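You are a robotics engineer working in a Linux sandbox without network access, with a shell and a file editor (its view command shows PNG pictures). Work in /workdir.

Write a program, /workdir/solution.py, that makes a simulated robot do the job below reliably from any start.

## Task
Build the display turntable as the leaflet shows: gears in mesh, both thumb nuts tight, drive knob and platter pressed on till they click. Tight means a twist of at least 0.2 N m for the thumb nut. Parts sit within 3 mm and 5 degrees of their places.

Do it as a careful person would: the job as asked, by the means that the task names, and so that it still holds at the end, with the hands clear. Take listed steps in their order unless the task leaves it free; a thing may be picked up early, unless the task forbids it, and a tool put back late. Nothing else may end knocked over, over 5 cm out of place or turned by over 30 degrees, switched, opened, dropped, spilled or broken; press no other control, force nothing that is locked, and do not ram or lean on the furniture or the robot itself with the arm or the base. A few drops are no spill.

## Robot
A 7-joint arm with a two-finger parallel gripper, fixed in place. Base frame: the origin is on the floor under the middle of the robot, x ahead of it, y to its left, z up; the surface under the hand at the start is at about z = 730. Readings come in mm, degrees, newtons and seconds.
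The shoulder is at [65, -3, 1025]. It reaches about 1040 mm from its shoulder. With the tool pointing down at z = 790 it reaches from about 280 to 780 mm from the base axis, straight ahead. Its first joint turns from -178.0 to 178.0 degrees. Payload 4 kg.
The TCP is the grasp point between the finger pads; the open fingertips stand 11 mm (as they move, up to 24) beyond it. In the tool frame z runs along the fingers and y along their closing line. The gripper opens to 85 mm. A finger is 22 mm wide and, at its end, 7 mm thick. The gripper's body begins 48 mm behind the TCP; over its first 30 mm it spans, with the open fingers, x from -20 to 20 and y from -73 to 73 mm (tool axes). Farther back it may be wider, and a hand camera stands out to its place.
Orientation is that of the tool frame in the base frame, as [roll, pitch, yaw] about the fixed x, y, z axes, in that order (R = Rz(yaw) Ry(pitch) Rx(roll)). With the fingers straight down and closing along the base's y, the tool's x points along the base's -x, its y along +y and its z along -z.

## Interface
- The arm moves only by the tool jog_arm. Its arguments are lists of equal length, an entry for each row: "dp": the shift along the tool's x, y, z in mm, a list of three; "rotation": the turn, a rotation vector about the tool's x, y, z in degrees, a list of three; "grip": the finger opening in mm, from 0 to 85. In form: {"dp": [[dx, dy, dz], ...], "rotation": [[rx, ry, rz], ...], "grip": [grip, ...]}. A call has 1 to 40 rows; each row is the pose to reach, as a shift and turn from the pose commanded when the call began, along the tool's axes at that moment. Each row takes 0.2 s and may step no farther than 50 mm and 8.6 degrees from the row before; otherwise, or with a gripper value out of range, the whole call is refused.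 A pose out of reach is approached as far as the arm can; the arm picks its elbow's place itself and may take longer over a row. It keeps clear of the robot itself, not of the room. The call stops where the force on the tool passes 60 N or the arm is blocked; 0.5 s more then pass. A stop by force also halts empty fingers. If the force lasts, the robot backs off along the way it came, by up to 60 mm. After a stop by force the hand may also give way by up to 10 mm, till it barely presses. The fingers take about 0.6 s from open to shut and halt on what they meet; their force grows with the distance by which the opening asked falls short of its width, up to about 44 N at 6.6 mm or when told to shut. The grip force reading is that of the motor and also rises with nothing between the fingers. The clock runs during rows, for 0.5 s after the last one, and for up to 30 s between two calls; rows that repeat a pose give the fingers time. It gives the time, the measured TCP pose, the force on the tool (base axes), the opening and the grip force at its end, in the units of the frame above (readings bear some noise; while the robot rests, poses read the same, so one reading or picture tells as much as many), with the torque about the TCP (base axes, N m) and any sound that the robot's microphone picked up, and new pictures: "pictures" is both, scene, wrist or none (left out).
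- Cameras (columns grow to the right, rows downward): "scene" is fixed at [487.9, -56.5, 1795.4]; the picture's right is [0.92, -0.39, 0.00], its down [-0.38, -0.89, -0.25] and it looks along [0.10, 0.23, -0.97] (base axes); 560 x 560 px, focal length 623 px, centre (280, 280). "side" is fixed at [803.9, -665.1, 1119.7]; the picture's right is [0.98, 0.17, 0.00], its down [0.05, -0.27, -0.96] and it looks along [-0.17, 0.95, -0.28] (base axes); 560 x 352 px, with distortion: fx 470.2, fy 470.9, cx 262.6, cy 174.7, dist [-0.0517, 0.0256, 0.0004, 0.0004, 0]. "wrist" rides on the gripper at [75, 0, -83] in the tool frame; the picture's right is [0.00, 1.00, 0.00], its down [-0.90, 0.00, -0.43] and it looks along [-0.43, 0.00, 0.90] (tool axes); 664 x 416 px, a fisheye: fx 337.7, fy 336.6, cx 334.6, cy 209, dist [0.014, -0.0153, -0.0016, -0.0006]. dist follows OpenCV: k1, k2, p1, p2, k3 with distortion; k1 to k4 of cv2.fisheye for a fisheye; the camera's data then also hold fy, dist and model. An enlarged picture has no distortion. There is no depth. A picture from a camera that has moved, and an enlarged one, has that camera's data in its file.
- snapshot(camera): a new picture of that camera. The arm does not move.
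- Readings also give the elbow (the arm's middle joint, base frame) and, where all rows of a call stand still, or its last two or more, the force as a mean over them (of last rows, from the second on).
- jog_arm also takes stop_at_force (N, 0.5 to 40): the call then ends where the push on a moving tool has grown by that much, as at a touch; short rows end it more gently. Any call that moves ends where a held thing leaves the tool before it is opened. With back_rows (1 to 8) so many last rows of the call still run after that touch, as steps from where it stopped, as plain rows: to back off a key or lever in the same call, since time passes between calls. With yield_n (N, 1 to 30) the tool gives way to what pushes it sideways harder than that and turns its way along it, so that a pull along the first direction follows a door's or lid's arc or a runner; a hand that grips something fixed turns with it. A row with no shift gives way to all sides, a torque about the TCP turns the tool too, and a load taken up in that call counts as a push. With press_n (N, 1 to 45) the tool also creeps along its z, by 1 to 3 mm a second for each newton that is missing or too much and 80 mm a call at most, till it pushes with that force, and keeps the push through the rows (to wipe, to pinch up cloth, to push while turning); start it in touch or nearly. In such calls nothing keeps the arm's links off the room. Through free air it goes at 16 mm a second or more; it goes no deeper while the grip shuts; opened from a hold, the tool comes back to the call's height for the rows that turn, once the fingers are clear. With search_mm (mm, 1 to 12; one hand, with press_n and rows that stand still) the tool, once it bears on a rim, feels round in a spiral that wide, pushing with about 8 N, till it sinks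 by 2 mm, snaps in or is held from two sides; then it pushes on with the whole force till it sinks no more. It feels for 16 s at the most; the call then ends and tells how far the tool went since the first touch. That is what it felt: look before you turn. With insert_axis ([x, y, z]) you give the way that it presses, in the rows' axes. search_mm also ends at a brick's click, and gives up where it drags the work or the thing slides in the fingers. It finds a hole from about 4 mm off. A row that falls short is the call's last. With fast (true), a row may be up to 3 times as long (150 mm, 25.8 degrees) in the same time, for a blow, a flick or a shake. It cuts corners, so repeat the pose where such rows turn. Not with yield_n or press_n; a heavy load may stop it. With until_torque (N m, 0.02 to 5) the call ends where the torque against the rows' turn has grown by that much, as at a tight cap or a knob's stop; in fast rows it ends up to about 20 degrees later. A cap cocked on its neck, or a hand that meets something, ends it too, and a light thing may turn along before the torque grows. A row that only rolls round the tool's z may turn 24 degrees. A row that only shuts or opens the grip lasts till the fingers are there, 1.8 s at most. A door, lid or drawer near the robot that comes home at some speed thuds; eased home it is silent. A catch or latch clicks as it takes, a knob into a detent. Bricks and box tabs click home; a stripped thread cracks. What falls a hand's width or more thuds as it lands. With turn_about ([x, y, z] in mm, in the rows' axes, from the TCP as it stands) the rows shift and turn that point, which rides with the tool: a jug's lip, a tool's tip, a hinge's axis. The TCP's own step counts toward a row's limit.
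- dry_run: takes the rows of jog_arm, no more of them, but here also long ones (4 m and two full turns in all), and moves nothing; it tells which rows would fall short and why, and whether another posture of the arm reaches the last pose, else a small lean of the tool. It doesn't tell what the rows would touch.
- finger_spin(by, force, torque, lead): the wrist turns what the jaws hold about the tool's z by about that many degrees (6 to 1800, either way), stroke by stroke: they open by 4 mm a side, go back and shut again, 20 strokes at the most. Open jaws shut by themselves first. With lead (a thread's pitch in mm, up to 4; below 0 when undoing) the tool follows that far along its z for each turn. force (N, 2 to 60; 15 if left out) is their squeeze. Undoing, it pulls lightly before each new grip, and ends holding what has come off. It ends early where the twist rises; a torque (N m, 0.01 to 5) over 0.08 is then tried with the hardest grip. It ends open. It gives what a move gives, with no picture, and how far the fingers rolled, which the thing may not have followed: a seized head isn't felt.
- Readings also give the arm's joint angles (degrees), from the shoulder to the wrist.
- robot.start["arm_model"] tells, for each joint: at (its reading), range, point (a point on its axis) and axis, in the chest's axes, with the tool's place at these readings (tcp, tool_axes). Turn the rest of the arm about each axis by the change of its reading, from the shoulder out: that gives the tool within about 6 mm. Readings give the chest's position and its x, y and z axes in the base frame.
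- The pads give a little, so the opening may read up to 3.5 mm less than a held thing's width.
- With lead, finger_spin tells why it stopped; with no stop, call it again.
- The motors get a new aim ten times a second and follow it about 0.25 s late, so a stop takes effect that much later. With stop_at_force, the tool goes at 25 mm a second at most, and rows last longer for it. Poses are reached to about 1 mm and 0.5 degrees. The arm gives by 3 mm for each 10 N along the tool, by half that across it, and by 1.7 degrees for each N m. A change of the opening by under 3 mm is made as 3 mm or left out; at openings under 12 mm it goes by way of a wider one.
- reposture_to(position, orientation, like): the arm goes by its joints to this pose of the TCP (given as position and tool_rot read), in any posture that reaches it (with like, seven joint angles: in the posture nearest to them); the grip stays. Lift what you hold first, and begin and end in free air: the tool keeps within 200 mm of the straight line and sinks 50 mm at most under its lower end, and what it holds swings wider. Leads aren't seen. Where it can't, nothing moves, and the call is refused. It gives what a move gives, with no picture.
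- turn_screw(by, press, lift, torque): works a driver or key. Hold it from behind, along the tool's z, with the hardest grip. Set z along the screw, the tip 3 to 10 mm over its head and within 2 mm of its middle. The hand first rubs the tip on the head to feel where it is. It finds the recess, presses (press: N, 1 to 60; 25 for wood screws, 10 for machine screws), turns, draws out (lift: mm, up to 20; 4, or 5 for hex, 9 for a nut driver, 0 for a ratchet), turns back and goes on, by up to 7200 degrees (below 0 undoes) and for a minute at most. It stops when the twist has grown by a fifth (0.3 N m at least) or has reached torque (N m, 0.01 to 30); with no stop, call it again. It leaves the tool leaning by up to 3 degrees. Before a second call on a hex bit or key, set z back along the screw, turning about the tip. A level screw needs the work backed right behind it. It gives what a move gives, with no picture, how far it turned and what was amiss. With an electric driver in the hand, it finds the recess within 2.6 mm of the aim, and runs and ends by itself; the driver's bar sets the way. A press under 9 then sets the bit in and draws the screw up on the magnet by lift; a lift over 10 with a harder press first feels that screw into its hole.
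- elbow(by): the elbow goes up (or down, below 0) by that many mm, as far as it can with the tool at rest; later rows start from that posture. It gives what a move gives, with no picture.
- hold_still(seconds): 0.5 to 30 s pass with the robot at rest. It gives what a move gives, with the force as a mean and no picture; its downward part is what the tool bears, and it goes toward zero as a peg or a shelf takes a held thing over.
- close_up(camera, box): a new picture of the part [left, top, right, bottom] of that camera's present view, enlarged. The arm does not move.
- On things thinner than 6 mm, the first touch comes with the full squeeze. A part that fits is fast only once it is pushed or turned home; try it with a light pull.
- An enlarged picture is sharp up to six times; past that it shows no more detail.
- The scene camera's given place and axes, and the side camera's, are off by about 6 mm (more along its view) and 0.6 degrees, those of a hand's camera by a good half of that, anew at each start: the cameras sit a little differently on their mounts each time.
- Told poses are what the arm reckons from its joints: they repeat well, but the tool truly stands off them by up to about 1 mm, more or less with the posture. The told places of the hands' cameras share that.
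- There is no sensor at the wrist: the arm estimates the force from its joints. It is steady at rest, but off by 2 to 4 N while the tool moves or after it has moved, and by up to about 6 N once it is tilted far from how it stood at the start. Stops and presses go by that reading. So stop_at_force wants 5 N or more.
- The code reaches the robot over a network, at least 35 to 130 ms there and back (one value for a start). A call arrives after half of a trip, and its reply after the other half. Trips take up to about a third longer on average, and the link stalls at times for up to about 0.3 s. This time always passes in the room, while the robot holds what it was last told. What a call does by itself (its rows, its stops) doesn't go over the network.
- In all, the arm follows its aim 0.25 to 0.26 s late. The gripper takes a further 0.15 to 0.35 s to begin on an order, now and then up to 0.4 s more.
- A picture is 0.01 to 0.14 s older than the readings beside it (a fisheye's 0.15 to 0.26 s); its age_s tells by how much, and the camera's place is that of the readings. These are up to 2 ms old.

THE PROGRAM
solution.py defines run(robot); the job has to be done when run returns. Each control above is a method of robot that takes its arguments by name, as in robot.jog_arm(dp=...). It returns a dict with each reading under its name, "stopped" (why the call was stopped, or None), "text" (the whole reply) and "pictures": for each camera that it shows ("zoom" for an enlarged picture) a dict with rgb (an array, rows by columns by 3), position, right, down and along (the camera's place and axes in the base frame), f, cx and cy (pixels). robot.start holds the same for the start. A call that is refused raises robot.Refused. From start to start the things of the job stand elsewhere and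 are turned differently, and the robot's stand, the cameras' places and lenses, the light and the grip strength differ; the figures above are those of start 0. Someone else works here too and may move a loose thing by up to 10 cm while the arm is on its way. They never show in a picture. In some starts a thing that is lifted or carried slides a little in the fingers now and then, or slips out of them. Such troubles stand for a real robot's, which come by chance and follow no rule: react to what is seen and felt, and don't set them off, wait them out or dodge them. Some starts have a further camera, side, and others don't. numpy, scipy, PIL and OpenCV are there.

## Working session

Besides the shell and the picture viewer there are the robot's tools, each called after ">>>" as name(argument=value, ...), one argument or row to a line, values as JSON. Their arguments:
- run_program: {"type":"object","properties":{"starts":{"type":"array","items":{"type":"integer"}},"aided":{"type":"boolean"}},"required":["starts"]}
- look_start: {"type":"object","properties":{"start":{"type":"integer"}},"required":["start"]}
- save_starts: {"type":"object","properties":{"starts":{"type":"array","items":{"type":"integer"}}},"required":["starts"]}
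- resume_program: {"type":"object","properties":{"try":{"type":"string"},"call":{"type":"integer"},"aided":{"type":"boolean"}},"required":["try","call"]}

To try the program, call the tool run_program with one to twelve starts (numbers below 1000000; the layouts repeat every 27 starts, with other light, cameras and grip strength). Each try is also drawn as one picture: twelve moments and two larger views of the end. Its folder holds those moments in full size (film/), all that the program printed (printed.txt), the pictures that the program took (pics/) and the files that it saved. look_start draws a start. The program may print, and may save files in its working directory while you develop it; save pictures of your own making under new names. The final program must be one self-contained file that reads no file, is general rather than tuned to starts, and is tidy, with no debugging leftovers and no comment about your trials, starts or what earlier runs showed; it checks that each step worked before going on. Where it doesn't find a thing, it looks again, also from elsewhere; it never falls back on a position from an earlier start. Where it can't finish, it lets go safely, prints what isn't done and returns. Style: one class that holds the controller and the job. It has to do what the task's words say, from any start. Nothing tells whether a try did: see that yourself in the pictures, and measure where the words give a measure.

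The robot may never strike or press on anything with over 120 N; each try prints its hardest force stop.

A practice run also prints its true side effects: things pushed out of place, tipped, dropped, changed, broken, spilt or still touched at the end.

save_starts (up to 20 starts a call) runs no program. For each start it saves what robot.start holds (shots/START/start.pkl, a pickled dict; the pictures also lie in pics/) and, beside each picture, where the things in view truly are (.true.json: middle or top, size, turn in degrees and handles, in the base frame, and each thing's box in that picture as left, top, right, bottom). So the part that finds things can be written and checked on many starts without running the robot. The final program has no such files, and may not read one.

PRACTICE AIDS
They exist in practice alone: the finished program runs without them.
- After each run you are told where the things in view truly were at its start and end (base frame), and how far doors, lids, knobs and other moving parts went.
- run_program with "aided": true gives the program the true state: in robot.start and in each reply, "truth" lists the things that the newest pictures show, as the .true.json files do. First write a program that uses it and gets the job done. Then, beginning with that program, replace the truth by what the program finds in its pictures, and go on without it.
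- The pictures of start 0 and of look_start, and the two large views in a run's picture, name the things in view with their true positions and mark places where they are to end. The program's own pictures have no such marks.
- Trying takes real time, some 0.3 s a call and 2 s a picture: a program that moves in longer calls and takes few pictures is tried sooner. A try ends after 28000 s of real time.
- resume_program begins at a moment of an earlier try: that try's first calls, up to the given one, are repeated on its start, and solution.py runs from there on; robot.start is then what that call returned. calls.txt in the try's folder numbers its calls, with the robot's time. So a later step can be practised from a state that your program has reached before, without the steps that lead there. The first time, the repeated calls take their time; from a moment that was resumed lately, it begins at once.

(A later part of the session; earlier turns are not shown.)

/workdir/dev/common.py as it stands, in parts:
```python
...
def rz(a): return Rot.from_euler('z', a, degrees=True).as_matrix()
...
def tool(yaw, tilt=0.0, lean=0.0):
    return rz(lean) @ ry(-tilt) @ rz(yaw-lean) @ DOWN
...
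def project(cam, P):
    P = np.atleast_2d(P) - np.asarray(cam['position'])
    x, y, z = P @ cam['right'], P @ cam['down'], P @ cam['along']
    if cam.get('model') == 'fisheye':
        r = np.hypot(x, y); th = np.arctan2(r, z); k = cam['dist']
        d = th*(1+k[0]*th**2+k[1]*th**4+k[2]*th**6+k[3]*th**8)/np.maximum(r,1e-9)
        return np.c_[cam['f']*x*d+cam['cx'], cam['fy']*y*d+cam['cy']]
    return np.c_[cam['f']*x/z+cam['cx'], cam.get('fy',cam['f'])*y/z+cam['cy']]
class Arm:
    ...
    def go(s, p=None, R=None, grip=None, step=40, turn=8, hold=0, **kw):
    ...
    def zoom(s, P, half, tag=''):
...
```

```bash
cd /workdir; grep -v "^     \[\"joints\|^     \['mean" runs/006_start0/printed.txt | sed 's/F \[.*q \[/q [/' | cut -c1-210 | grep -n -B3 -A3 -m2 "out of reach\|blocked"; python3 - <<'EOF'
import pickle,numpy as np
from PIL import Image
S=pickle.load(open('runs/006_start0/shots_parts.pkl','rb'))
print([s['tag'] for s in S])
idx=[6,7,10,11,14,15,18,19,26,27,30,31]
ims=[np.array(Image.fromarray(S[i]['cam']['rgb']).resize((420,420))) for i in idx]
Image.fromarray(np.vstack([np.hstack(ims[k:k+4]) for k in (0,4,8)])).save('/tmp/a.png')
EOF
```

```text
12-go p [287.7, 404.8, 825.4] err [ 0.   0.3 -0.4] [ 0.1 -0.2 -0.1] q [ 71  30  14 132  34 -14 127] t 24.4 
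13-go p [287.7, 404.7, 870.5] err [0.  0.2 0.5] [ 0.1 -0.3 -0.1] q [ 62  22   2 129  39  -2 122] t 25.4 
14-go p [262.5, 385.6, 871.0] err [3.2 3.5 1. ] [ 0.   2.1 -2.5] q [ 83  24  26 145  19 -30 175] t 27.5 
15:     ['out of reach, approached as far as the arm can: row 6 (row 6: joint 4, 7 at its end (1 is at the shoulder); short by 5.0 mm and 4.0 degrees)', "joints allow a turn about the tool's z of: [360.0, -20.0]"]
16-go p [262.9, 386.9, 860.3] err [ 3.6  4.8 33. ] [-0.6  2.3 -2.6] q [ 83  26  26 145  19 -32 175] t 28.3 
17:     ['out of reach, approached as far as the arm can: row 1 (row 1: joint 4, 7 at its end (1 is at the shoulder); short by 11.0 mm and 0.0 degrees)', "joints allow a turn about the tool's z of: [360.0, -20.0]"
18-go p [265.2, 386.9, 903.5] err [ 5.9  4.8 33.5] [-0.5  2.3 -2.6] q [ 88  17  31 142  27 -20 169] t 29.3 
19-go p [382.1, 379.8, 897.8] err [-4.8 -0.  27.8] [  3.    7.4 -12.7] q [ 42  25  -6 109 175 -29 176] t 33.6 
20-     ['out of reach, approached as far as the arm can: row 19 (row 19: joint 5, 7 at its end (1 is at the shoulder); short by 3.0 mm and 4.0 degrees)', "joints allow a turn about the tool's z of: [360.0, 0.0]"]
['spacer', 'spacer', 'spacer', 'spacer', 'yellow gear', 'yellow gear', 'yellow gear', 'yellow gear', 'white gear', 'white gear', 'white gear', 'white gear', 'red gear', 'red gear', 'red gear', 'red gear', 'thumb nut', 'thumb nut', 'thumb nut', 'thumb nut', 'bridge bar', 'bridge bar', 'bridge bar', 'bridge bar', 'model mount', 'model mount', 'model mount', 'model mount', 'drive knob', 'drive knob', 'drive knob', 'drive knob', 'platter', 'platter', 'platter', 'platter']
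```

View /tmp/a.png

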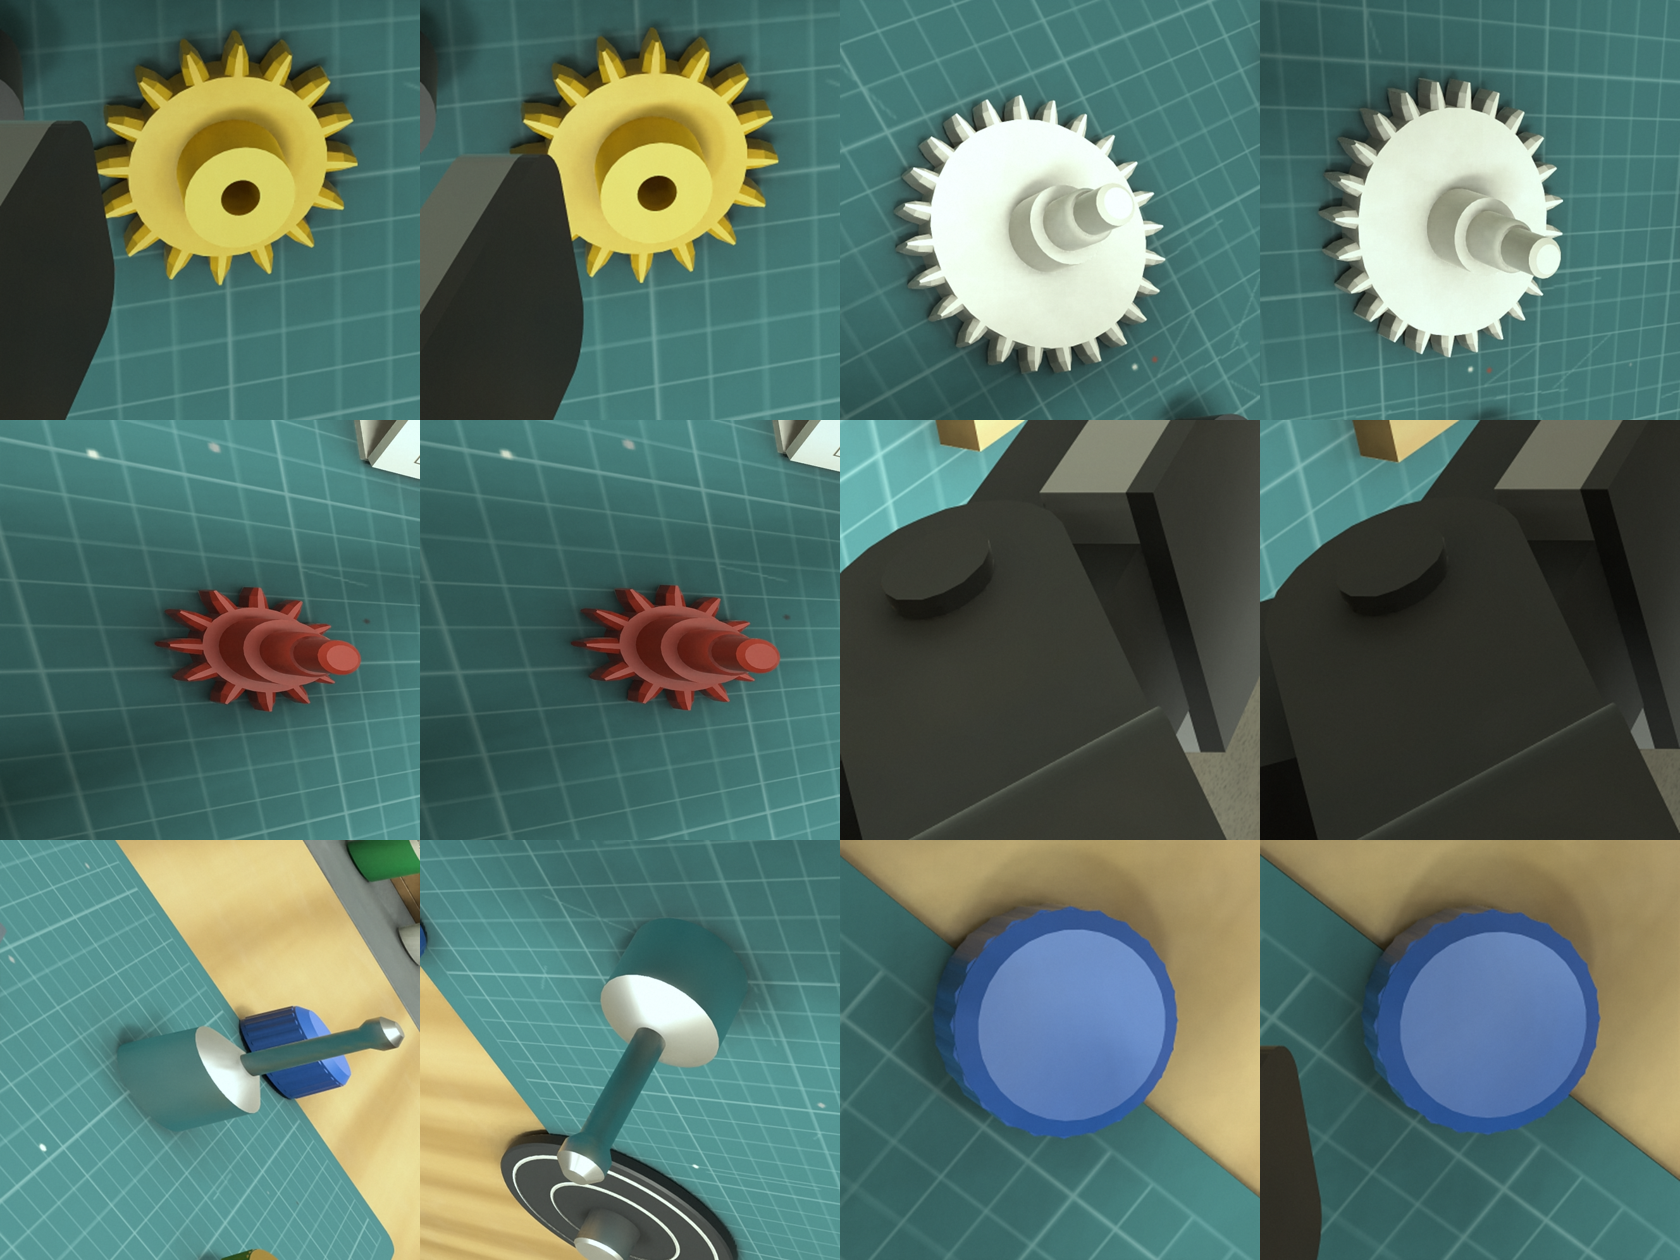

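```bash
cd /workdir; cat > dev/geo.py <<'EOF'
import numpy as np, cv2, pickle
from scipy.spatial.transform import Rotation as Rot
from scipy.optimize import least_squares
from common import *
def cam_of(z, corr):
    A=np.array([z['right'],z['down'],z['along']]); U,_,Vt=np.linalg.svd(A); A=U@Vt
    A2=Rot.from_rotvec(corr[3:6],degrees=True).as_matrix().T@A
    f=z['f']*(1+(corr[6] if len(corr)>6 else 0))
    return dict(position=np.array(z['position'])+A.T@corr[:3], right=A2[0],down=A2[1],along=A2[2],f=f,cx=z['cx']+(corr[7] if len(corr)>7 else 0),cy=z['cy']+(corr[8] if len(corr)>8 else 0))
def circle(c,r,n=36):
    a=np.arange(n)*2*np.pi/n
    return np.c_[r*np.cos(a),r*np.sin(a),0*a]+c, np.c_[-np.sin(a),np.cos(a),0*a]
def line(a,b,n=20):
    a=np.array(a,float);b=np.array(b,float);t=(np.arange(n)+.5)/n
    return a+t[:,None]*(b-a), np.tile((b-a)/np.linalg.norm(b-a),(n,1))
def sil(c,r,z0,z1,eye,n=8):
    d=eye[:2]-np.array(c[:2]);D=np.linalg.norm(d);a=np.arctan2(d[1],d[0]);b=np.arccos(min(1,r/D))
    o=[line([c[0]+r*np.cos(t),c[1]+r*np.sin(t),z0],[c[0]+r*np.cos(t),c[1]+r*np.sin(t),z1],n) for t in (a+b,a-b)]
    return np.vstack([x[0] for x in o]),np.vstack([x[1] for x in o])
def search(img,uv,nrm,w):
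    s=np.arange(-w-1,w+1.01,0.5,dtype=np.float32)
    tg=np.c_[-nrm[:,1],nrm[:,0]]
    prof=0
    for o in (-1,0,1):
        X=(uv[:,0,None]+o*tg[:,0,None]+nrm[:,0,None]*s).astype(np.float32);Y=(uv[:,1,None]+o*tg[:,1,None]+nrm[:,1,None]*s).astype(np.float32)
        prof=prof+cv2.remap(img,X,Y,cv2.INTER_LINEAR,borderMode=cv2.BORDER_REPLICATE)/3
    g=np.linalg.norm(prof[:,2:]-prof[:,:-2],axis=2); s=s[1:-1]
    pk=(g[:,1:-1]>=g[:,2:])&(g[:,1:-1]>=g[:,:-2])
    sc=np.where(pk,np.sqrt(g[:,1:-1])*np.exp(-.5*(s[1:-1]/(w*.8))**2),0)
    i=sc.argmax(1)+1;k=np.arange(len(uv))
    a,b,c=g[k,i-1],g[k,i],g[k,i+1]
    off=s[i]+.25*(a-c)/np.minimum(a-2*b+c,-1e-6)
    return off,np.where(sc.max(1)>0,b,0)
def fit(shots, model, x0, free, widths, corrkey=('tx','ty','tz','wx','wy','wz','df','dcx','dcy'), draw=None, thr=3):
    x=dict(x0)
    imgs=[cv2.GaussianBlur(s['cam']['rgb'].astype(np.float32),(0,0),.8) for s in shots]
    def geom(x,s):
        cam=cam_of(s['cam'],np.array([x.get(k,0.) for k in corrkey]))
        R=rz(x.get('yaw',0))@Rot.from_rotvec([x.get('ax',0),x.get('ay',0),0],degrees=True).as_matrix();t=np.array([x['x'],x['y'],x['z']])
        eye=R.T@(cam['position']-t)
        E,inside=model(x,eye)
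        P=np.vstack([e[0] for e in E]);T=np.vstack([e[1] for e in E]);ids=np.concatenate([[i]*len(e[0]) for i,e in enumerate(E)])
        return cam,P@R.T+t,T@R.T,P,eye,inside,ids
    for wmm,fr in zip(widths,free):
        obs=[]
        for s,img in zip(shots,imgs):
            cam,W,T,P,eye,inside,ids=geom(x,s)
            d=eye-P;d/=np.linalg.norm(d,axis=1)[:,None]
            vis=np.ones(len(P),bool)
            for t in np.r_[.3,.6,1,1.5,np.arange(2,70,1.)]: vis&=~inside(P+d*t)
            uv=project(cam,W);tg=project(cam,W+T*.1)-uv;tg/=np.linalg.norm(tg,axis=1)[:,None]+1e-9;n=np.c_[-tg[:,1],tg[:,0]]
            sc=cam['f']/np.linalg.norm(W.mean(0)-cam['position'])
            vis&=(uv>6).all(1)&(uv<img.shape[0]-6).all(1)
            i=np.where(vis)[0]
            if len(i)==0: obs.append(None);continue
            off,g=search(img,uv[i],n[i],max(2,int(wmm*sc)))
            ok=g>thr;i=i[ok]
            obs.append((i,uv[i]+n[i]*off[ok,None],n[i],sc,ids[i]))
        def res(v,each=False):
            y=dict(x);y.update(zip(fr,v));o=[]
            for s,ob in zip(shots,obs):
                if ob is None: o.append(np.zeros(0));continue
                cam,W=geom(y,s)[:2]
                o.append(((project(cam,W[ob[0]])-ob[1])*ob[2]).sum(1)/ob[3])
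            return o if each else np.concatenate(o)
        r=least_squares(res,[x.get(k,0.) for k in fr],loss='cauchy',f_scale=max(.08,wmm/5),max_nfev=8,x_scale='jac')
        x.update(zip(fr,r.x))
    e=res(r.x,True)
    print('med resid per shot',[round(float(np.median(np.abs(a))),2) if len(a) else None for a in e])
    print({k:round(float(v),3) for k,v in x.items()})
    if draw:
        out=[]
        for k in draw[1]:
            s=shots[k];cam,W=geom(x,s)[:2];im=s['cam']['rgb'].copy()
            if obs[k] is not None:
                for u in project(cam,W[obs[k][0]]): cv2.circle(im,(int(round(u[0])),int(round(u[1]))),1,(255,0,255),-1)
            out.append(cv2.resize(im,(560,560),interpolation=cv2.INTER_AREA))
        while len(out)%3: out.append(out[0]*0)
        cv2.imwrite(draw[0],np.vstack([np.hstack(out[k:k+3]) for k in range(0,len(out),3)])[...,::-1])
    return x
EOF
cat > dev/fitbase.py <<'EOF'
from geo import *
S=pickle.load(open('../runs/005_start0/shots_base.pkl','rb'))
def model(x,eye):
    E=[];h=x['h'];L=x['L'];W=x['W']
    for a,b in [((-L,-W),(L,-W)),((-L,W),(L,W)),((-L,-W),(-L,W)),((L,-W),(L,W))]:
        P,T=line([*a,h],[*b,h],30)
        E.append((P,T))
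    pins=[x['xr'],x['xy'],x['xw']];posts=[x['p0'],x['p1']]
    for c in pins:
        E+=[circle([c,0,x['hw']],x['rw']),circle([c,0,x['hp']],x['rt'],16),sil([c,0],x['rp'],x['hw']+1,x['hp']-2,eye,6)]
    for c in posts:
        E+=[circle([c,0,57],x['rT'],16),sil([c,0],x['rP'],h+2,54,eye,16)]
    def inside(P):
        m=np.zeros(len(P),bool)
        for c in pins: m|=(np.hypot(P[:,0]-c,P[:,1])<x['rp']-.2)&(P[:,2]<x['hp']-.1)
        for c in posts: m|=(np.hypot(P[:,0]-c,P[:,1])<x['rP']-.2)&(P[:,2]<56.9)
        return m
    return E,inside
x=dict(x=647,y=270,z=732,yaw=150,h=12,L=125,W=45,xr=-60,xy=-25,xw=25,p0=-100,p1=100,hw=13,rw=7,hp=28,rt=2,rp=3,rT=3.2,rP=4)
pose=['x','y','z','yaw'];cal=['tx','ty','tz','wx','wy','wz']
wide=S[::5]
x=fit(wide,model,x,[['x','y','yaw','tx','ty']]*2+[['x','y','yaw','tx','ty','tz','z','xr','xy','xw','p0','p1']]*2,[7,5,4,3],draw=('/tmp/a.png',[0,1,2,3,5,7]))
g=['h','L','W','xr','xy','xw','p0','p1','hw','rw','hp','rt','rp','rT','rP']
x=fit(S,model,x,[pose+cal+g]*4,[2,1.2,.8,.5],draw=('/tmp/a.png',[5,6,7,28,29,37]))
pickle.dump(x,open('/tmp/basefit.pkl','wb'))
EOF
cd dev; time python3 fitbase.py
```

```text
med resid per shot [0.9, 0.98, 0.54, 0.66, 0.75, 0.99, 0.55, 0.92, 0.85, 0.97, 0.96]
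{'x': 645.727, 'y': 271.281, 'z': 735.192, 'yaw': 149.388, 'h': 12.0, 'L': 125.0, 'W': 45.0, 'xr': -59.861, 'xy': -23.012, 'xw': 25.895, 'p0': -101.696, 'p1': 99.174, 'hw': 13.0, 'rw': 7.0, 'hp': 28.0, 'rt': 2.0, 'rp': 3.0, 'rT': 3.2, 'rP': 4.0, 'tx': 0.784, 'ty': 2.539, 'tz': -5.347}
med resid per shot [0.29, 0.3, 0.2, 0.2, 0.34, 0.15, 0.03, 0.11, 0.05, 0.07, 0.14, 0.03, 0.16, 0.17, 0.12, 0.13, 0.22, 0.08, 0.08, 0.05, 0.17, 0.2, 0.04, 0.08, 0.04, 0.3, 0.04, 0.1, 0.05, 0.06, 0.19, 0.09, 0.09, 0.04, 0.06, 0.16, 0.08, 0.11, 0.05, 0.06, 0.19, 0.03, 0.04, 0.04, 0.06, 0.15, 0.06, 0.1, 0.06, 0.01, 0.38, 0.17, 0.16, 0.09, 0.12]
{'x': 645.461, 'y': 271.284, 'z': 737.972, 'yaw': 149.334, 'h': 10.154, 'L': 127.904, 'W': 45.455, 'xr': -62.557, 'xy': -22.991, 'xw': 27.459, 'p0': -104.524, 'p1': 101.361, 'hw': 8.521, 'rw': 7.006, 'hp': 24.435, 'rt': 1.988, 'rp': 2.971, 'rT': 2.919, 'rP': 3.985, 'tx': 1.783, 'ty': 2.799, 'tz': -11.981, 'wx': -0.077, 'wy': -0.107, 'wz': 0.296}
real	0m25.298s
user	0m27.758s
sys	0m0.486s
```

View /tmp/a.png

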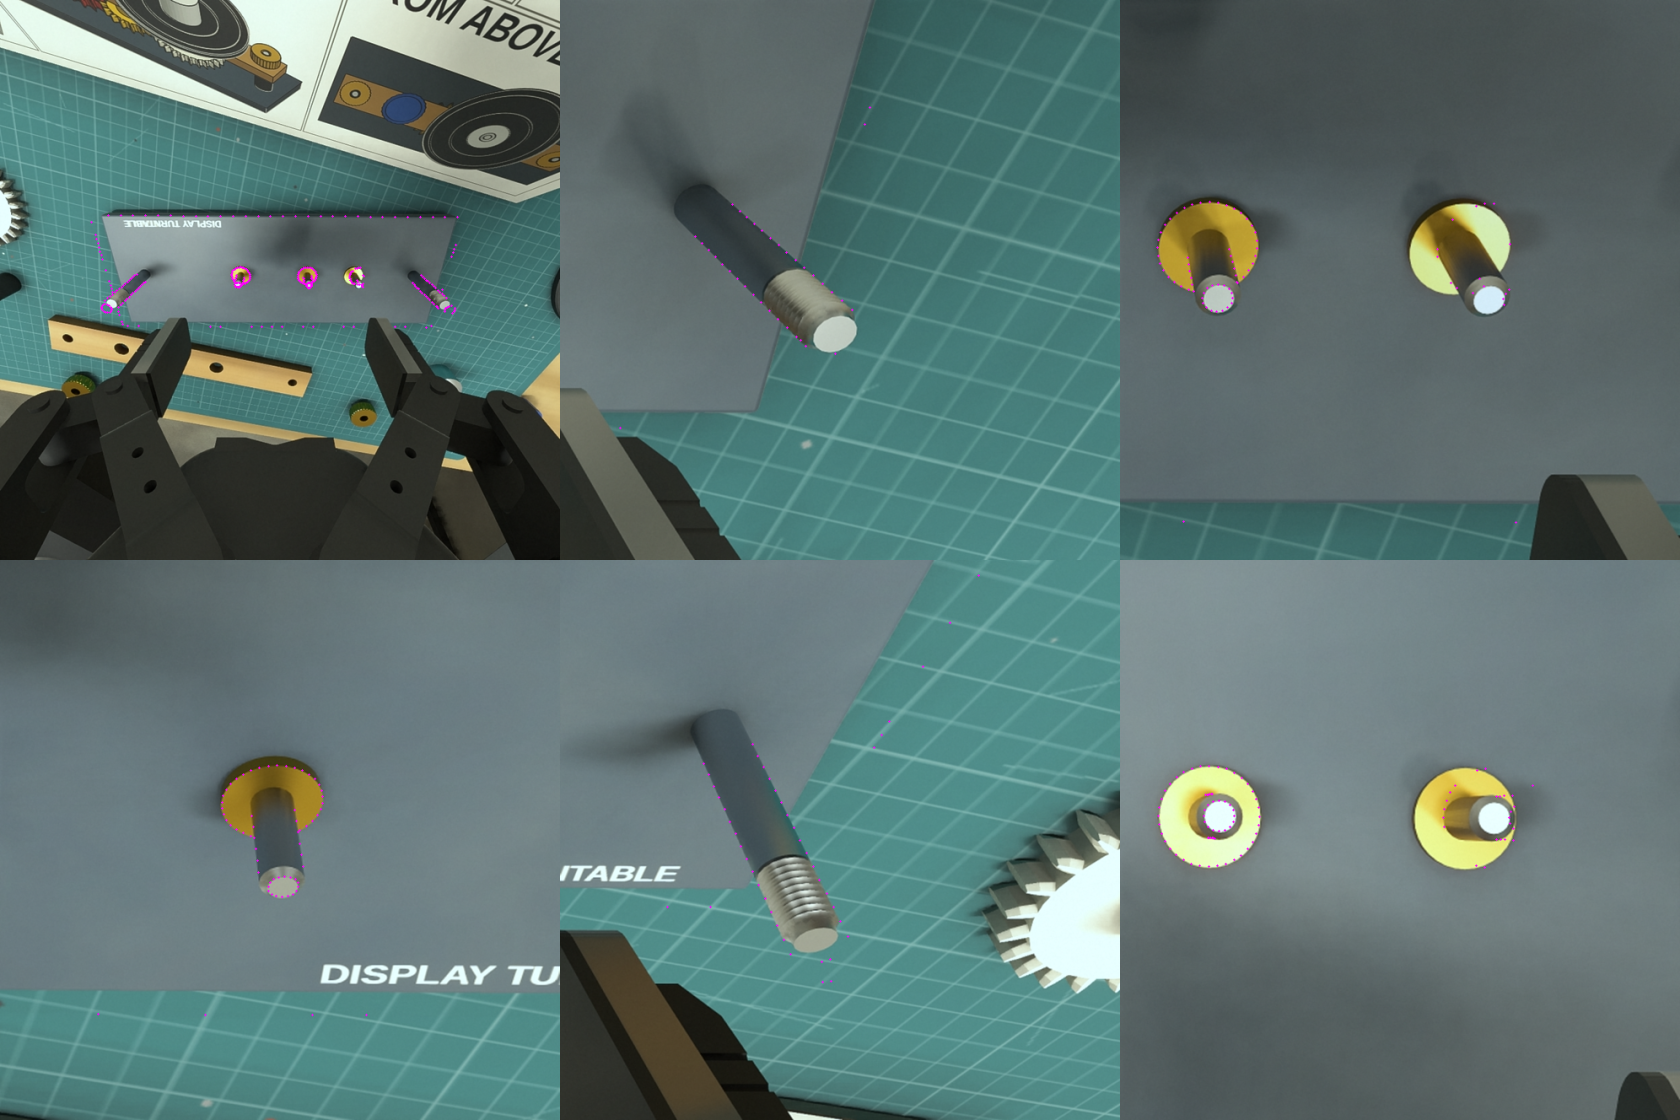

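```bash
cd /workdir/dev; python3 - <<'EOF'
s=open('fitbase.py').read()
s=s.replace("circle([c,0,57]","circle([c,0,x['hP']]").replace("h+2,54","h+2,50").replace("<56.9","<x['hP']-.1")
i=s.index("x=dict(")
s=s[:i]+'''x=dict(x=645.7,y=271.2,z=732,yaw=149.4,h=10,L=125,W=45,xr=-58,xy=-23,xw=27,p0=-102,p1=101.5,hw=11.5,rw=7,hp=27.5,rt=2,rp=3,rT=3,rP=4,hP=57,tx=1.5,ty=2.8,tz=-3)
pose=['x','y','yaw'];cal=['tx','ty','tz','wx','wy','wz']
g=['h','xr','xy','xw','p0','p1','hw','hp','hP']
S2=[s for k,s in enumerate(S) if k%5]
x=fit(S2,model,x,[pose+g+['tx','ty']]*3+[pose+g+cal]*2,[3,3,2,2,1.5])
g+=['L','W','rw','rt','rp','rT','rP']
x=fit(S,model,x,[pose+cal+g]*4,[1.5,1.2,.8,.5],draw=('/tmp/a.png',[5,6,7,28,29,37]))
y=fit(S,model,x,[pose+cal+g+['df','dcx','dcy','ax','ay']]*2,[.5,.5])
pickle.dump(x,open('/tmp/basefit.pkl','wb'))
'''
open('fitbase.py','w').write(s)
EOF
time python3 fitbase.py
```

```text
med resid per shot [0.17, 0.23, 0.23, 0.29, 0.08, 0.04, 0.06, 0.13, 0.17, 0.09, 0.14, 0.14, 0.1, 0.07, 0.06, 0.11, 0.2, 0.07, 0.07, 0.13, 0.22, 0.09, 0.13, 0.14, 0.08, 0.05, 0.05, 0.14, 0.08, 0.06, 0.03, 0.05, 0.23, 0.06, 0.11, 0.26, 0.06, 0.06, 0.04, 0.02, 0.11, 0.19, 0.14, 0.1]
{'x': 645.4, 'y': 271.307, 'z': 732.0, 'yaw': 149.405, 'h': 11.041, 'L': 125.0, 'W': 45.0, 'xr': -57.941, 'xy': -22.849, 'xw': 27.104, 'p0': -103.449, 'p1': 100.243, 'hw': 14.511, 'rw': 7.0, 'hp': 30.298, 'rt': 2.0, 'rp': 3.0, 'rT': 3.0, 'rP': 4.0, 'hP': 56.973, 'tx': 1.619, 'ty': 2.426, 'tz': -9.573, 'wx': -0.151, 'wy': -0.086, 'wz': 0.216}
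med resid per shot [0.26, 0.24, 0.22, 0.23, 0.36, 0.1, 0.1, 0.11, 0.04, 0.08, 0.12, 0.09, 0.17, 0.19, 0.14, 0.1, 0.17, 0.09, 0.1, 0.06, 0.17, 0.17, 0.04, 0.08, 0.05, 0.26, 0.09, 0.08, 0.07, 0.07, 0.14, 0.07, 0.05, 0.04, 0.05, 0.12, 0.06, 0.09, 0.04, 0.06, 0.11, 0.06, 0.04, 0.02, 0.03, 0.12, 0.06, 0.09, 0.04, 0.03, 0.3, 0.15, 0.15, 0.1, 0.05]
{'x': 645.495, 'y': 271.276, 'z': 732.0, 'yaw': 149.403, 'h': 11.544, 'L': 125.309, 'W': 44.092, 'xr': -58.285, 'xy': -22.908, 'xw': 27.418, 'p0': -104.179, 'p1': 101.135, 'hw': 14.418, 'rw': 6.997, 'hp': 30.31, 'rt': 1.979, 'rp': 2.963, 'rT': 2.997, 'rP': 3.982, 'hP': 57.228, 'tx': 1.68, 'ty': 2.634, 'tz': -11.307, 'wx': -0.109, 'wy': -0.085, 'wz': 0.225}
med resid per shot [0.3, 0.25, 0.26, 0.24, 0.29, 0.06, 0.03, 0.05, 0.04, 0.02, 0.19, 0.1, 0.13, 0.12, 0.1, 0.11, 0.05, 0.06, 0.07, 0.02, 0.1, 0.05, 0.03, 0.04, 0.04, 0.21, 0.16, 0.12, 0.11, 0.09, 0.08, 0.05, 0.02, 0.03, 0.05, 0.08, 0.04, 0.04, 0.03, 0.06, 0.07, 0.08, 0.03, 0.07, 0.11, 0.09, 0.06, 0.06, 0.04, 0.07, 0.23, 0.08, 0.15, 0.16, 0.06]
{'x': 645.567, 'y': 271.211, 'z': 732.0, 'yaw': 149.533, 'h': 11.589, 'L': 125.554, 'W': 44.211, 'xr': -58.362, 'xy': -22.877, 'xw': 27.607, 'p0': -104.327, 'p1': 101.53, 'hw': 14.409, 'rw': 7.011, 'hp': 30.307, 'rt': 1.986, 'rp': 2.978, 'rT': 3.002, 'rP': 3.987, 'hP': 57.275, 'tx': 1.61, 'ty': 2.52, 'tz': -11.393, 'wx': -0.115, 'wy': -0.089, 'wz': 0.1, 'df': -0.002, 'dcx': -0.362, 'dcy': -0.295, 'ax': 0.041, 'ay': -0.027}
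real	0m57.487s
user	1m4.686s
sys	0m0.391s
```

```bash
cd /workdir/dev; python3 - <<'EOF'
s=open('geo.py').read()
s=s.replace("        R=rz(x.get('yaw',0))","        k=s.get('k')\n        if k is not None: cam['position']=cam['position']+[x.get(f'n{k}{a}',0.) for a in 'xyz']\n        R=rz(x.get('yaw',0)+x.get(f'n{k}w',0.))")
s=s.replace("return o if each else np.concatenate(o)","return o if each else np.concatenate(o+[np.array([y[k]*.2 for k in fr if k[0]=='n'])])")
s=s.replace("for k,v in x.items()})","for k,v in x.items() if k[0]!='n'}, [round(float(v),1) for k,v in x.items() if k[0]=='n'])")
open('geo.py','w').write(s)
s=open('fitbase.py').read()
i=s.index("x=dict(")
s=s[:i].replace("L=x['L'];","L=x['L'];o=x['o'];").replace("line([*a,h],[*b,h],30)","line([a[0]+o,a[1],h],[b[0]+o,b[1],h],30)")+'''x=pickle.load(open('/tmp/basefit.pkl','rb'));x['o']=-1.5;x['W']=44.5
for k,s in enumerate(S): s['k']=k//5
N=[f'n{k}{a}' for k in range(11) for a in 'xyzw']
pose=['x','y','yaw'];cal=['tx','ty','tz','wx','wy','wz']
g=['h','xr','xy','p0','p1','hw','hp','hP','o','L','W','rw','rt','rp','rT','rP']
x=fit(S,model,x,[pose+cal+g+N]*3,[1.5,.8,.5],draw=('/tmp/a.png',[5,6,7,28,29,37]))
'''
open('fitbase2.py','w').write(s)
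EOF
time python3 fitbase2.py
```

```text
med resid per shot [0.09, 0.03, 0.05, 0.02, 0.08, 0.13, 0.05, 0.06, 0.01, 0.07, 0.11, 0.04, 0.05, 0.06, 0.04, 0.11, 0.06, 0.03, 0.04, 0.09, 0.18, 0.06, 0.02, 0.06, 0.12, 0.18, 0.05, 0.03, 0.03, 0.03, 0.14, 0.05, 0.06, 0.03, 0.06, 0.15, 0.07, 0.07, 0.02, 0.07, 0.1, 0.05, 0.04, 0.03, 0.09, 0.11, 0.04, 0.08, 0.05, 0.11, 0.21, 0.02, 0.05, 0.03, 0.07]
{'x': 645.373, 'y': 271.313, 'z': 732.0, 'yaw': 149.833, 'h': 11.421, 'L': 124.921, 'W': 44.345, 'xr': -58.771, 'xy': -23.204, 'xw': 27.418, 'p0': -104.892, 'p1': 101.56, 'hw': 14.342, 'rw': 7.036, 'hp': 30.341, 'rt': 2.0, 'rp': 2.995, 'rT': 3.012, 'rP': 4.0, 'hP': 57.383, 'tx': 0.955, 'ty': 2.714, 'tz': -12.588, 'wx': -0.074, 'wy': 0.095, 'wz': -0.164, 'o': -1.924} [0.2, 0.3, -0.2, 0.0, 0.0, -0.1, -0.1, -0.0, 0.1, 0.1, -0.2, 0.0, 0.0, -0.2, 0.2, -0.0, -0.1, 0.0, 0.0, -0.0, -0.1, 0.2, -0.1, 0.0, -0.1, -0.1, -0.2, -0.0, -0.0, -0.1, -0.0, -0.0, -0.2, 0.0, 0.2, 0.0, -0.1, -0.0, 0.5, 0.0, 0.2, -0.1, 0.2, 0.0]
real	0m54.925s
user	0m58.511s
sys	0m0.476s
```

```bash
cd /workdir/dev; cat > fitparts.py <<'EOF'
from geo import *
import json,glob,sys
from PIL import Image
S=pickle.load(open('../runs/006_start0/shots_parts.pkl','rb'))
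Z=sorted(glob.glob('../runs/003_start0/pics/*zoom.png'))
names=['spacer','yellow gear','red gear','white gear','thumb nut','bridge bar']+['b']*6+['model mount','drive knob','platter']
for f,n in zip(Z,names):
    c=json.load(open(f[:-3]+'json'));c['rgb']=np.array(Image.open(f).convert('RGB'))
    for k in ('position','right','down','along'): c[k]=np.array(c[k])
    S.insert(0,dict(tag=n,cam=c))
cal=dict(tx=1.4,ty=2.65,tz=-11.8,wx=-.1,wy=-.02,wz=.1)
def lathe(prof,circles,sils):
    def model(x,eye):
        v=lambda k: x[k] if isinstance(k,str) else k
        pr=np.array([(v(r),v(z)) for r,z in prof])
        E=[circle([0,0,v(z)],v(r),48) for r,z in circles]+[sil([0,0],v(r),v(a)+1,v(b)-1,eye,8) for r,a,b in sils]
        zz=pr[:,1]+np.arange(len(pr))*1e-6
        return E,lambda P:(np.hypot(P[:,0],P[:,1])<np.interp(P[:,2]+.05,zz,pr[:,0],left=-1,right=-1)-.1)
    return model
shaft=lambda:lathe([('rd',0),('rd','hd'),('r1','hd'),('r1','h1'),('r2','h1'),('r2','h2'),('r3','h2'),('r3','h3'),('r4',44)],[('rd','hd'),('r1','hd'),('r1','h1'),('r2','h1'),('r2','h2'),('r3','h3'),('r4',44)],[('r1','hd','h1'),('r2','h1','h2'),('r3','h2','h3')])
J={
'white gear':(shaft(),dict(x=487,y=425,rd=26.9,hd=8,r1=9,h1=20,r2=6,h2=32,r3=5,h3=42.8,r4=3.8)),
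'red gear':(shaft(),dict(x=456,y=512,rd=11.9,hd=8,r1=9,h1=20,r2=6,h2=32,r3=5,h3=42.8,r4=3.8)),
'yellow gear':(lathe([('rd',0),('rd','hd'),('r1','hd'),('r1',20)],[('rd','hd'),('r1','hd'),('r1',20),('rb',20)],[('r1','hd',20)]),dict(x=363,y=398,rd=16.9,hd=8,r1=9,rb=3.2)),
'spacer':(lathe([('r',0),('r',23)],[('r',0),('r',23),('rb',23)],[('r',0,23)]),dict(x=290,y=426,r=9,rb=4.4)),
'thumb nut':(lathe([('r',0),('r','h'),('rt',13)],[('r',0),('rt',13),('rb',13)],[('r',0,'h')]),dict(x=414,y=263,r=13,h=12,rt=12.5,rb=4.1)),
'model mount':(lathe([('r',0),('r','h'),('rs','h2'),('rs','h3'),('rk','h4'),('rk','h5'),('rt',66)],[('r',0),('r','h'),('rs','h2'),('rk','h5'),('rt',66)],[('r',0,'h'),('rs','h2','h3')]),dict(x=721,y=92,r=16,h=21,rs=4,h2=26,h3=56,rk=6,h4=60,h5=62,rt=2.7)),
'drive knob':(lathe([('r',0),('r','h'),('rt',20)],[('r',0),('r','h'),('rt',20)],[('r',0,'h')]),dict(x=779,y=5,r=18,h=17,rt=15,ax=0,ay=0)),
'platter':(lathe([('r',0),('r','h'),('rb','h'),('rb','hb'),('rt',22)],[('r',0),('r','h'),('a1','h'),('a2','h'),('b1','h'),('b2','h'),('rb','hb'),('rt',22)],[('rb','h','hb')]),dict(x=887,y=126,r=55,h=6,rb=11,hb=20.5,rt=10,a1=29,a2=30.5,b1=47.5,b2=49)),
}
def bar(x,eye):
    L,W=x['L'],x['W'];E=[line([*a,9],[*b,9],30) for a,b in [((-L,-W),(L,-W)),((-L,W),(L,W)),((-L,-W),(-L,W)),((L,-W),(L,W))]]
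    E+=[circle([x[f'c{i}'],0,9],x[f'r{i}']) for i in range(4)]
    return E,lambda P:np.zeros(len(P),bool)
J['bridge bar']=(bar,dict(x=527,y=237,yaw=-45,L=118,W=16,c0=-103,c1=-57,c2=29,c3=103,r0=4.5,r1=6.5,r2=6.5,r3=4.5))
use={'spacer':[0],'thumb nut':[0,1,2],'platter':[0,1,2],'drive knob':[0,1,2,3],'yellow gear':[0,1,2,3]}
ims=[]
for n,(m,x) in J.items():
    sh=[s for s in S if s['tag']==n]
    if n in use: sh=[sh[i] for i in use[n]]
    if n=='bridge bar': sh=sh[:3]
    for k,s in enumerate(sh): s['k']=k
    N=[f'n{k}{a}' for k in range(1,len(sh)) for a in 'xy']
    g=list(x);x=dict(x,z=732.3,**cal);print(n)
    p=['x','y']+(['yaw'] if 'yaw' in g else [])+(['ax','ay','z'] if 'ax' in g else [])
    if 'ax' in g: g+=['z']
    x=fit(sh,m,x,[p,p,p+N,g+N,g+N,g+N,g+N],[3,2,1.5,1.5,1,.7,.5],draw=('/tmp/t.png',[0,len(sh)-1]))
    ims.append(cv2.resize(cv2.imread('/tmp/t.png')[:,:1120],(800,400)))
ims.append(ims[0]*0)
cv2.imwrite('/tmp/a.png',np.vstack([np.hstack(ims[k:k+2]) for k in range(0,10,2)]))
EOF
time python3 fitparts.py | sed "s/'tx.*'wz': 0.1//"
```

```text
white gear
med resid per shot [0.04, 0.04, 0.04, 0.03, 0.03]
{'x': 486.837, 'y': 425.086, 'rd': 26.812, 'hd': 8.014, 'r1': 8.978, 'h1': 19.947, 'r2': 5.975, 'h2': 31.233, 'r3': 4.491, 'h3': 42.729, 'r4': 3.304, 'z': 732.3, } [0.3, -0.0, 0.6, -0.4, 0.3, -0.6, 0.2, -0.0]
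red gear
med resid per shot [0.06, 0.03, 0.04, 0.04, 0.04]
{'x': 456.597, 'y': 512.414, 'rd': 11.936, 'hd': 7.185, 'r1': 9.02, 'h1': 19.158, 'r2': 6.007, 'h2': 30.346, 'r3': 4.513, 'h3': 42.022, 'r4': 3.542, 'z': 732.3, } [1.0, 0.6, 1.0, -0.2, 1.0, -0.1, 1.0, 0.4]
yellow gear
med resid per shot [0.02, 0.01, 0.01, 0.02]
{'x': 362.667, 'y': 398.423, 'rd': 16.875, 'hd': 8.024, 'r1': 8.994, 'rb': 3.162, 'z': 732.3, } [0.1, 0.4, 0.1, -0.1, 0.1, 0.6]
spacer
med resid per shot [0.01]
{'x': 289.916, 'y': 425.862, 'r': 8.975, 'rb': 4.359, 'z': 732.3, } []
thumb nut
med resid per shot [1104.57, 2084.64, 5475.12]
{'x': 414.202, 'y': 262.469, 'r': 12.33, 'h': -263900475.806, 'rt': 12.946, 'rb': 4.345, 'z': 732.3, } [-0.3, -0.4, -0.6, -0.5]
model mount
med resid per shot [11.0, 3.69, 8.27, 4.58, 6.34]
{'x': 721.127, 'y': 92.709, 'r': 15.934, 'h': 20.867, 'rs': 4.088, 'h2': 25.934, 'h3': 581773.369, 'rk': 5.892, 'h4': 60.0, 'h5': 62.701, 'rt': 3.073, 'z': 732.3, } [-1.0, 0.1, 1.3, -1.1, 0.6, 0.3, 0.2, 0.0]
drive knob
med resid per shot [0.04, 0.04, 0.03, 0.05]
{'x': 778.59, 'y': 6.325, 'r': 18.013, 'h': 16.96, 'rt': 14.982, 'ax': 4.681, 'ay': 4.672, 'z': 732.026, } [0.5, -0.0, -0.3, 0.0, 0.4, -0.1]
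platter
med resid per shot [0.09, 0.08, 0.11]
{'x': 888.334, 'y': 126.426, 'r': 54.936, 'h': 5.957, 'rb': 10.636, 'hb': 21.993, 'rt': 10.639, 'a1': 29.216, 'a2': 30.758, 'b1': 47.232, 'b2': 48.769, 'z': 732.3, } [0.7, -0.5, 0.9, -0.3]
bridge bar
med resid per shot [0.05, 0.04, 0.02]
{'x': 526.294, 'y': 237.265, 'yaw': -44.968, 'L': 117.831, 'W': 16.084, 'c0': -102.774, 'c1': -56.795, 'c2': 29.134, 'c3': 103.095, 'r0': 4.395, 'r1': 6.382, 'r2': 6.324, 'r3': 4.245, 'z': 732.3, } [-0.7, 0.3, -0.5, -0.1]/workdir/dev/geo.py:17: RuntimeWarning: invalid value encountered in arccos
  d=eye[:2]-np.array(c[:2]);D=np.linalg.norm(d);a=np.arctan2(d[1],d[0]);b=np.arccos(min(1,r/D))

real	0m7.259s
user	0m11.356s
sys	0m0.156s
```

View /tmp/a.png

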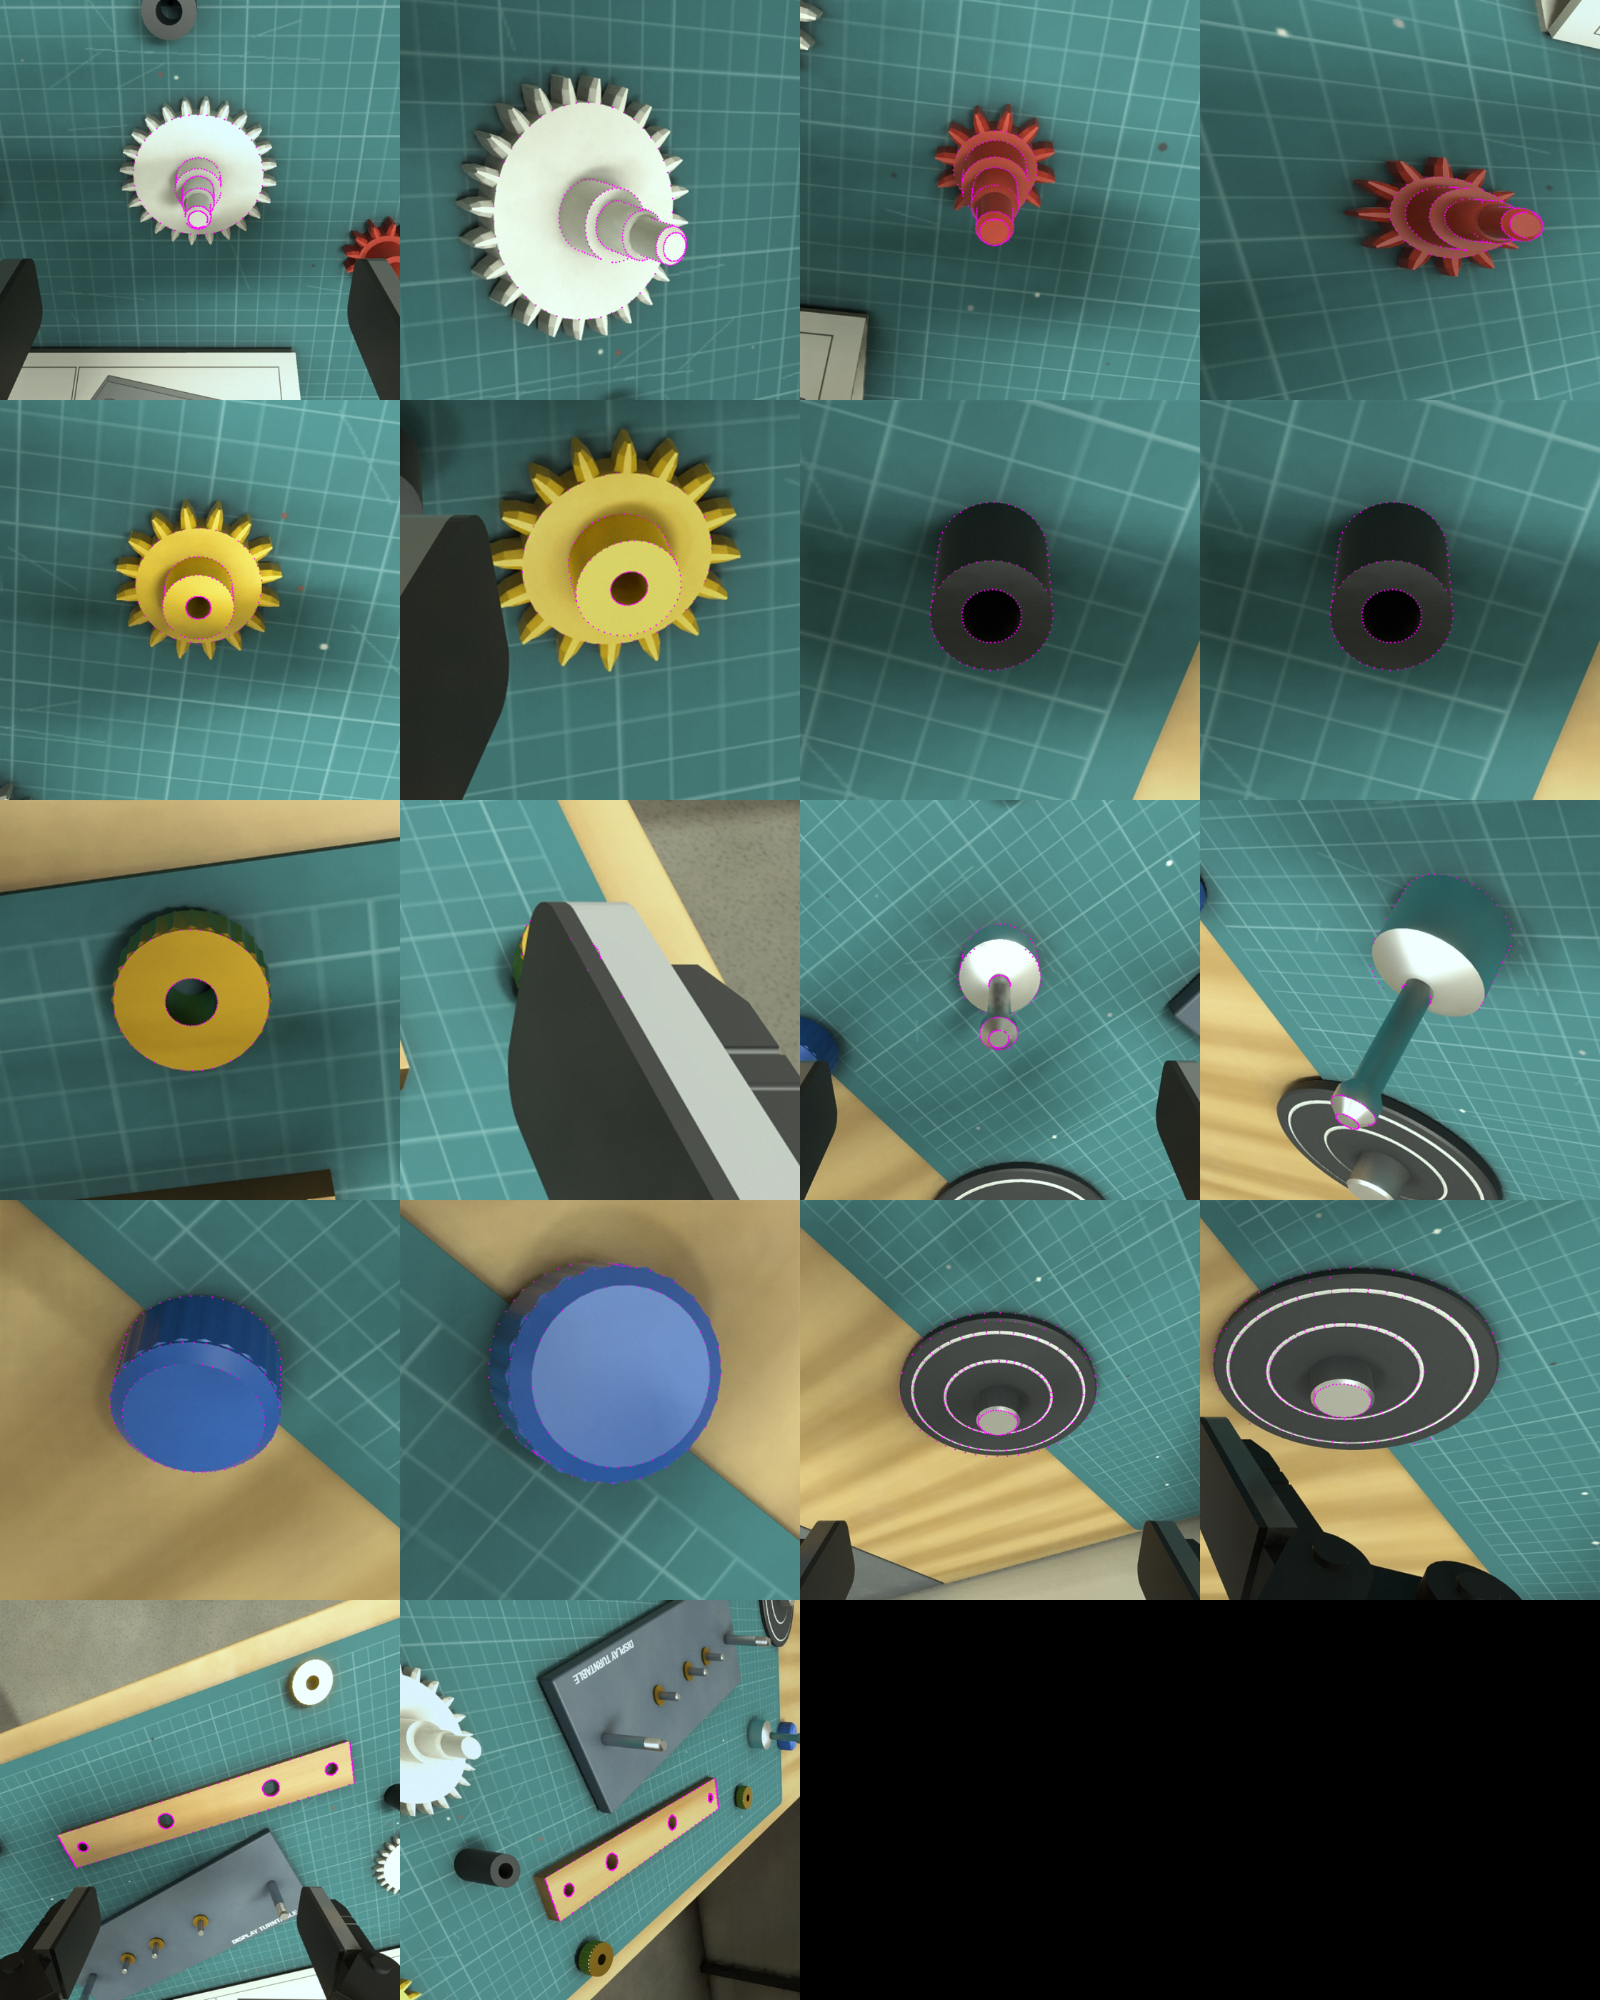

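```bash
cd /workdir
cat > dev/e4.py <<'EOF'
def run(robot):
    a = Arm(robot)
    a.go([400,250,980], tool(90))
    out=[]
    for yaw,g in ((10,85),(10,30),(100,85),(100,30)):
        a.go([620,-30,900], tool(yaw), grip=g, hold=4)
        cam=robot.start['pictures']['side']
        u=project(cam,a.p+[0,0,130])[0]
        z=robot.close_up(camera='side',box=[int(u[0]-125),max(0,int(u[1]-125)),int(u[0]+125),int(u[1]+125)])['pictures']['zoom']
        out.append(dict(cam=z,p=a.p.copy(),R=a.R.copy()))
    a.go([700,60,950], tool(20,20,20),grip=85)
    a.go([860,180,900], tool(-10,35,10),hold=2)
    out.append(dict(cam=robot.snapshot(camera='wrist')['pictures']['wrist']))
    a.go([900,170,900], tool(-30,45,30),hold=2)
    out.append(dict(cam=robot.snapshot(camera='wrist')['pictures']['wrist']))
    pickle.dump(out, open('shots.pkl','wb'))
EOF
cat dev/common.py dev/e4.py > solution.py
```

```text
(no output)
```

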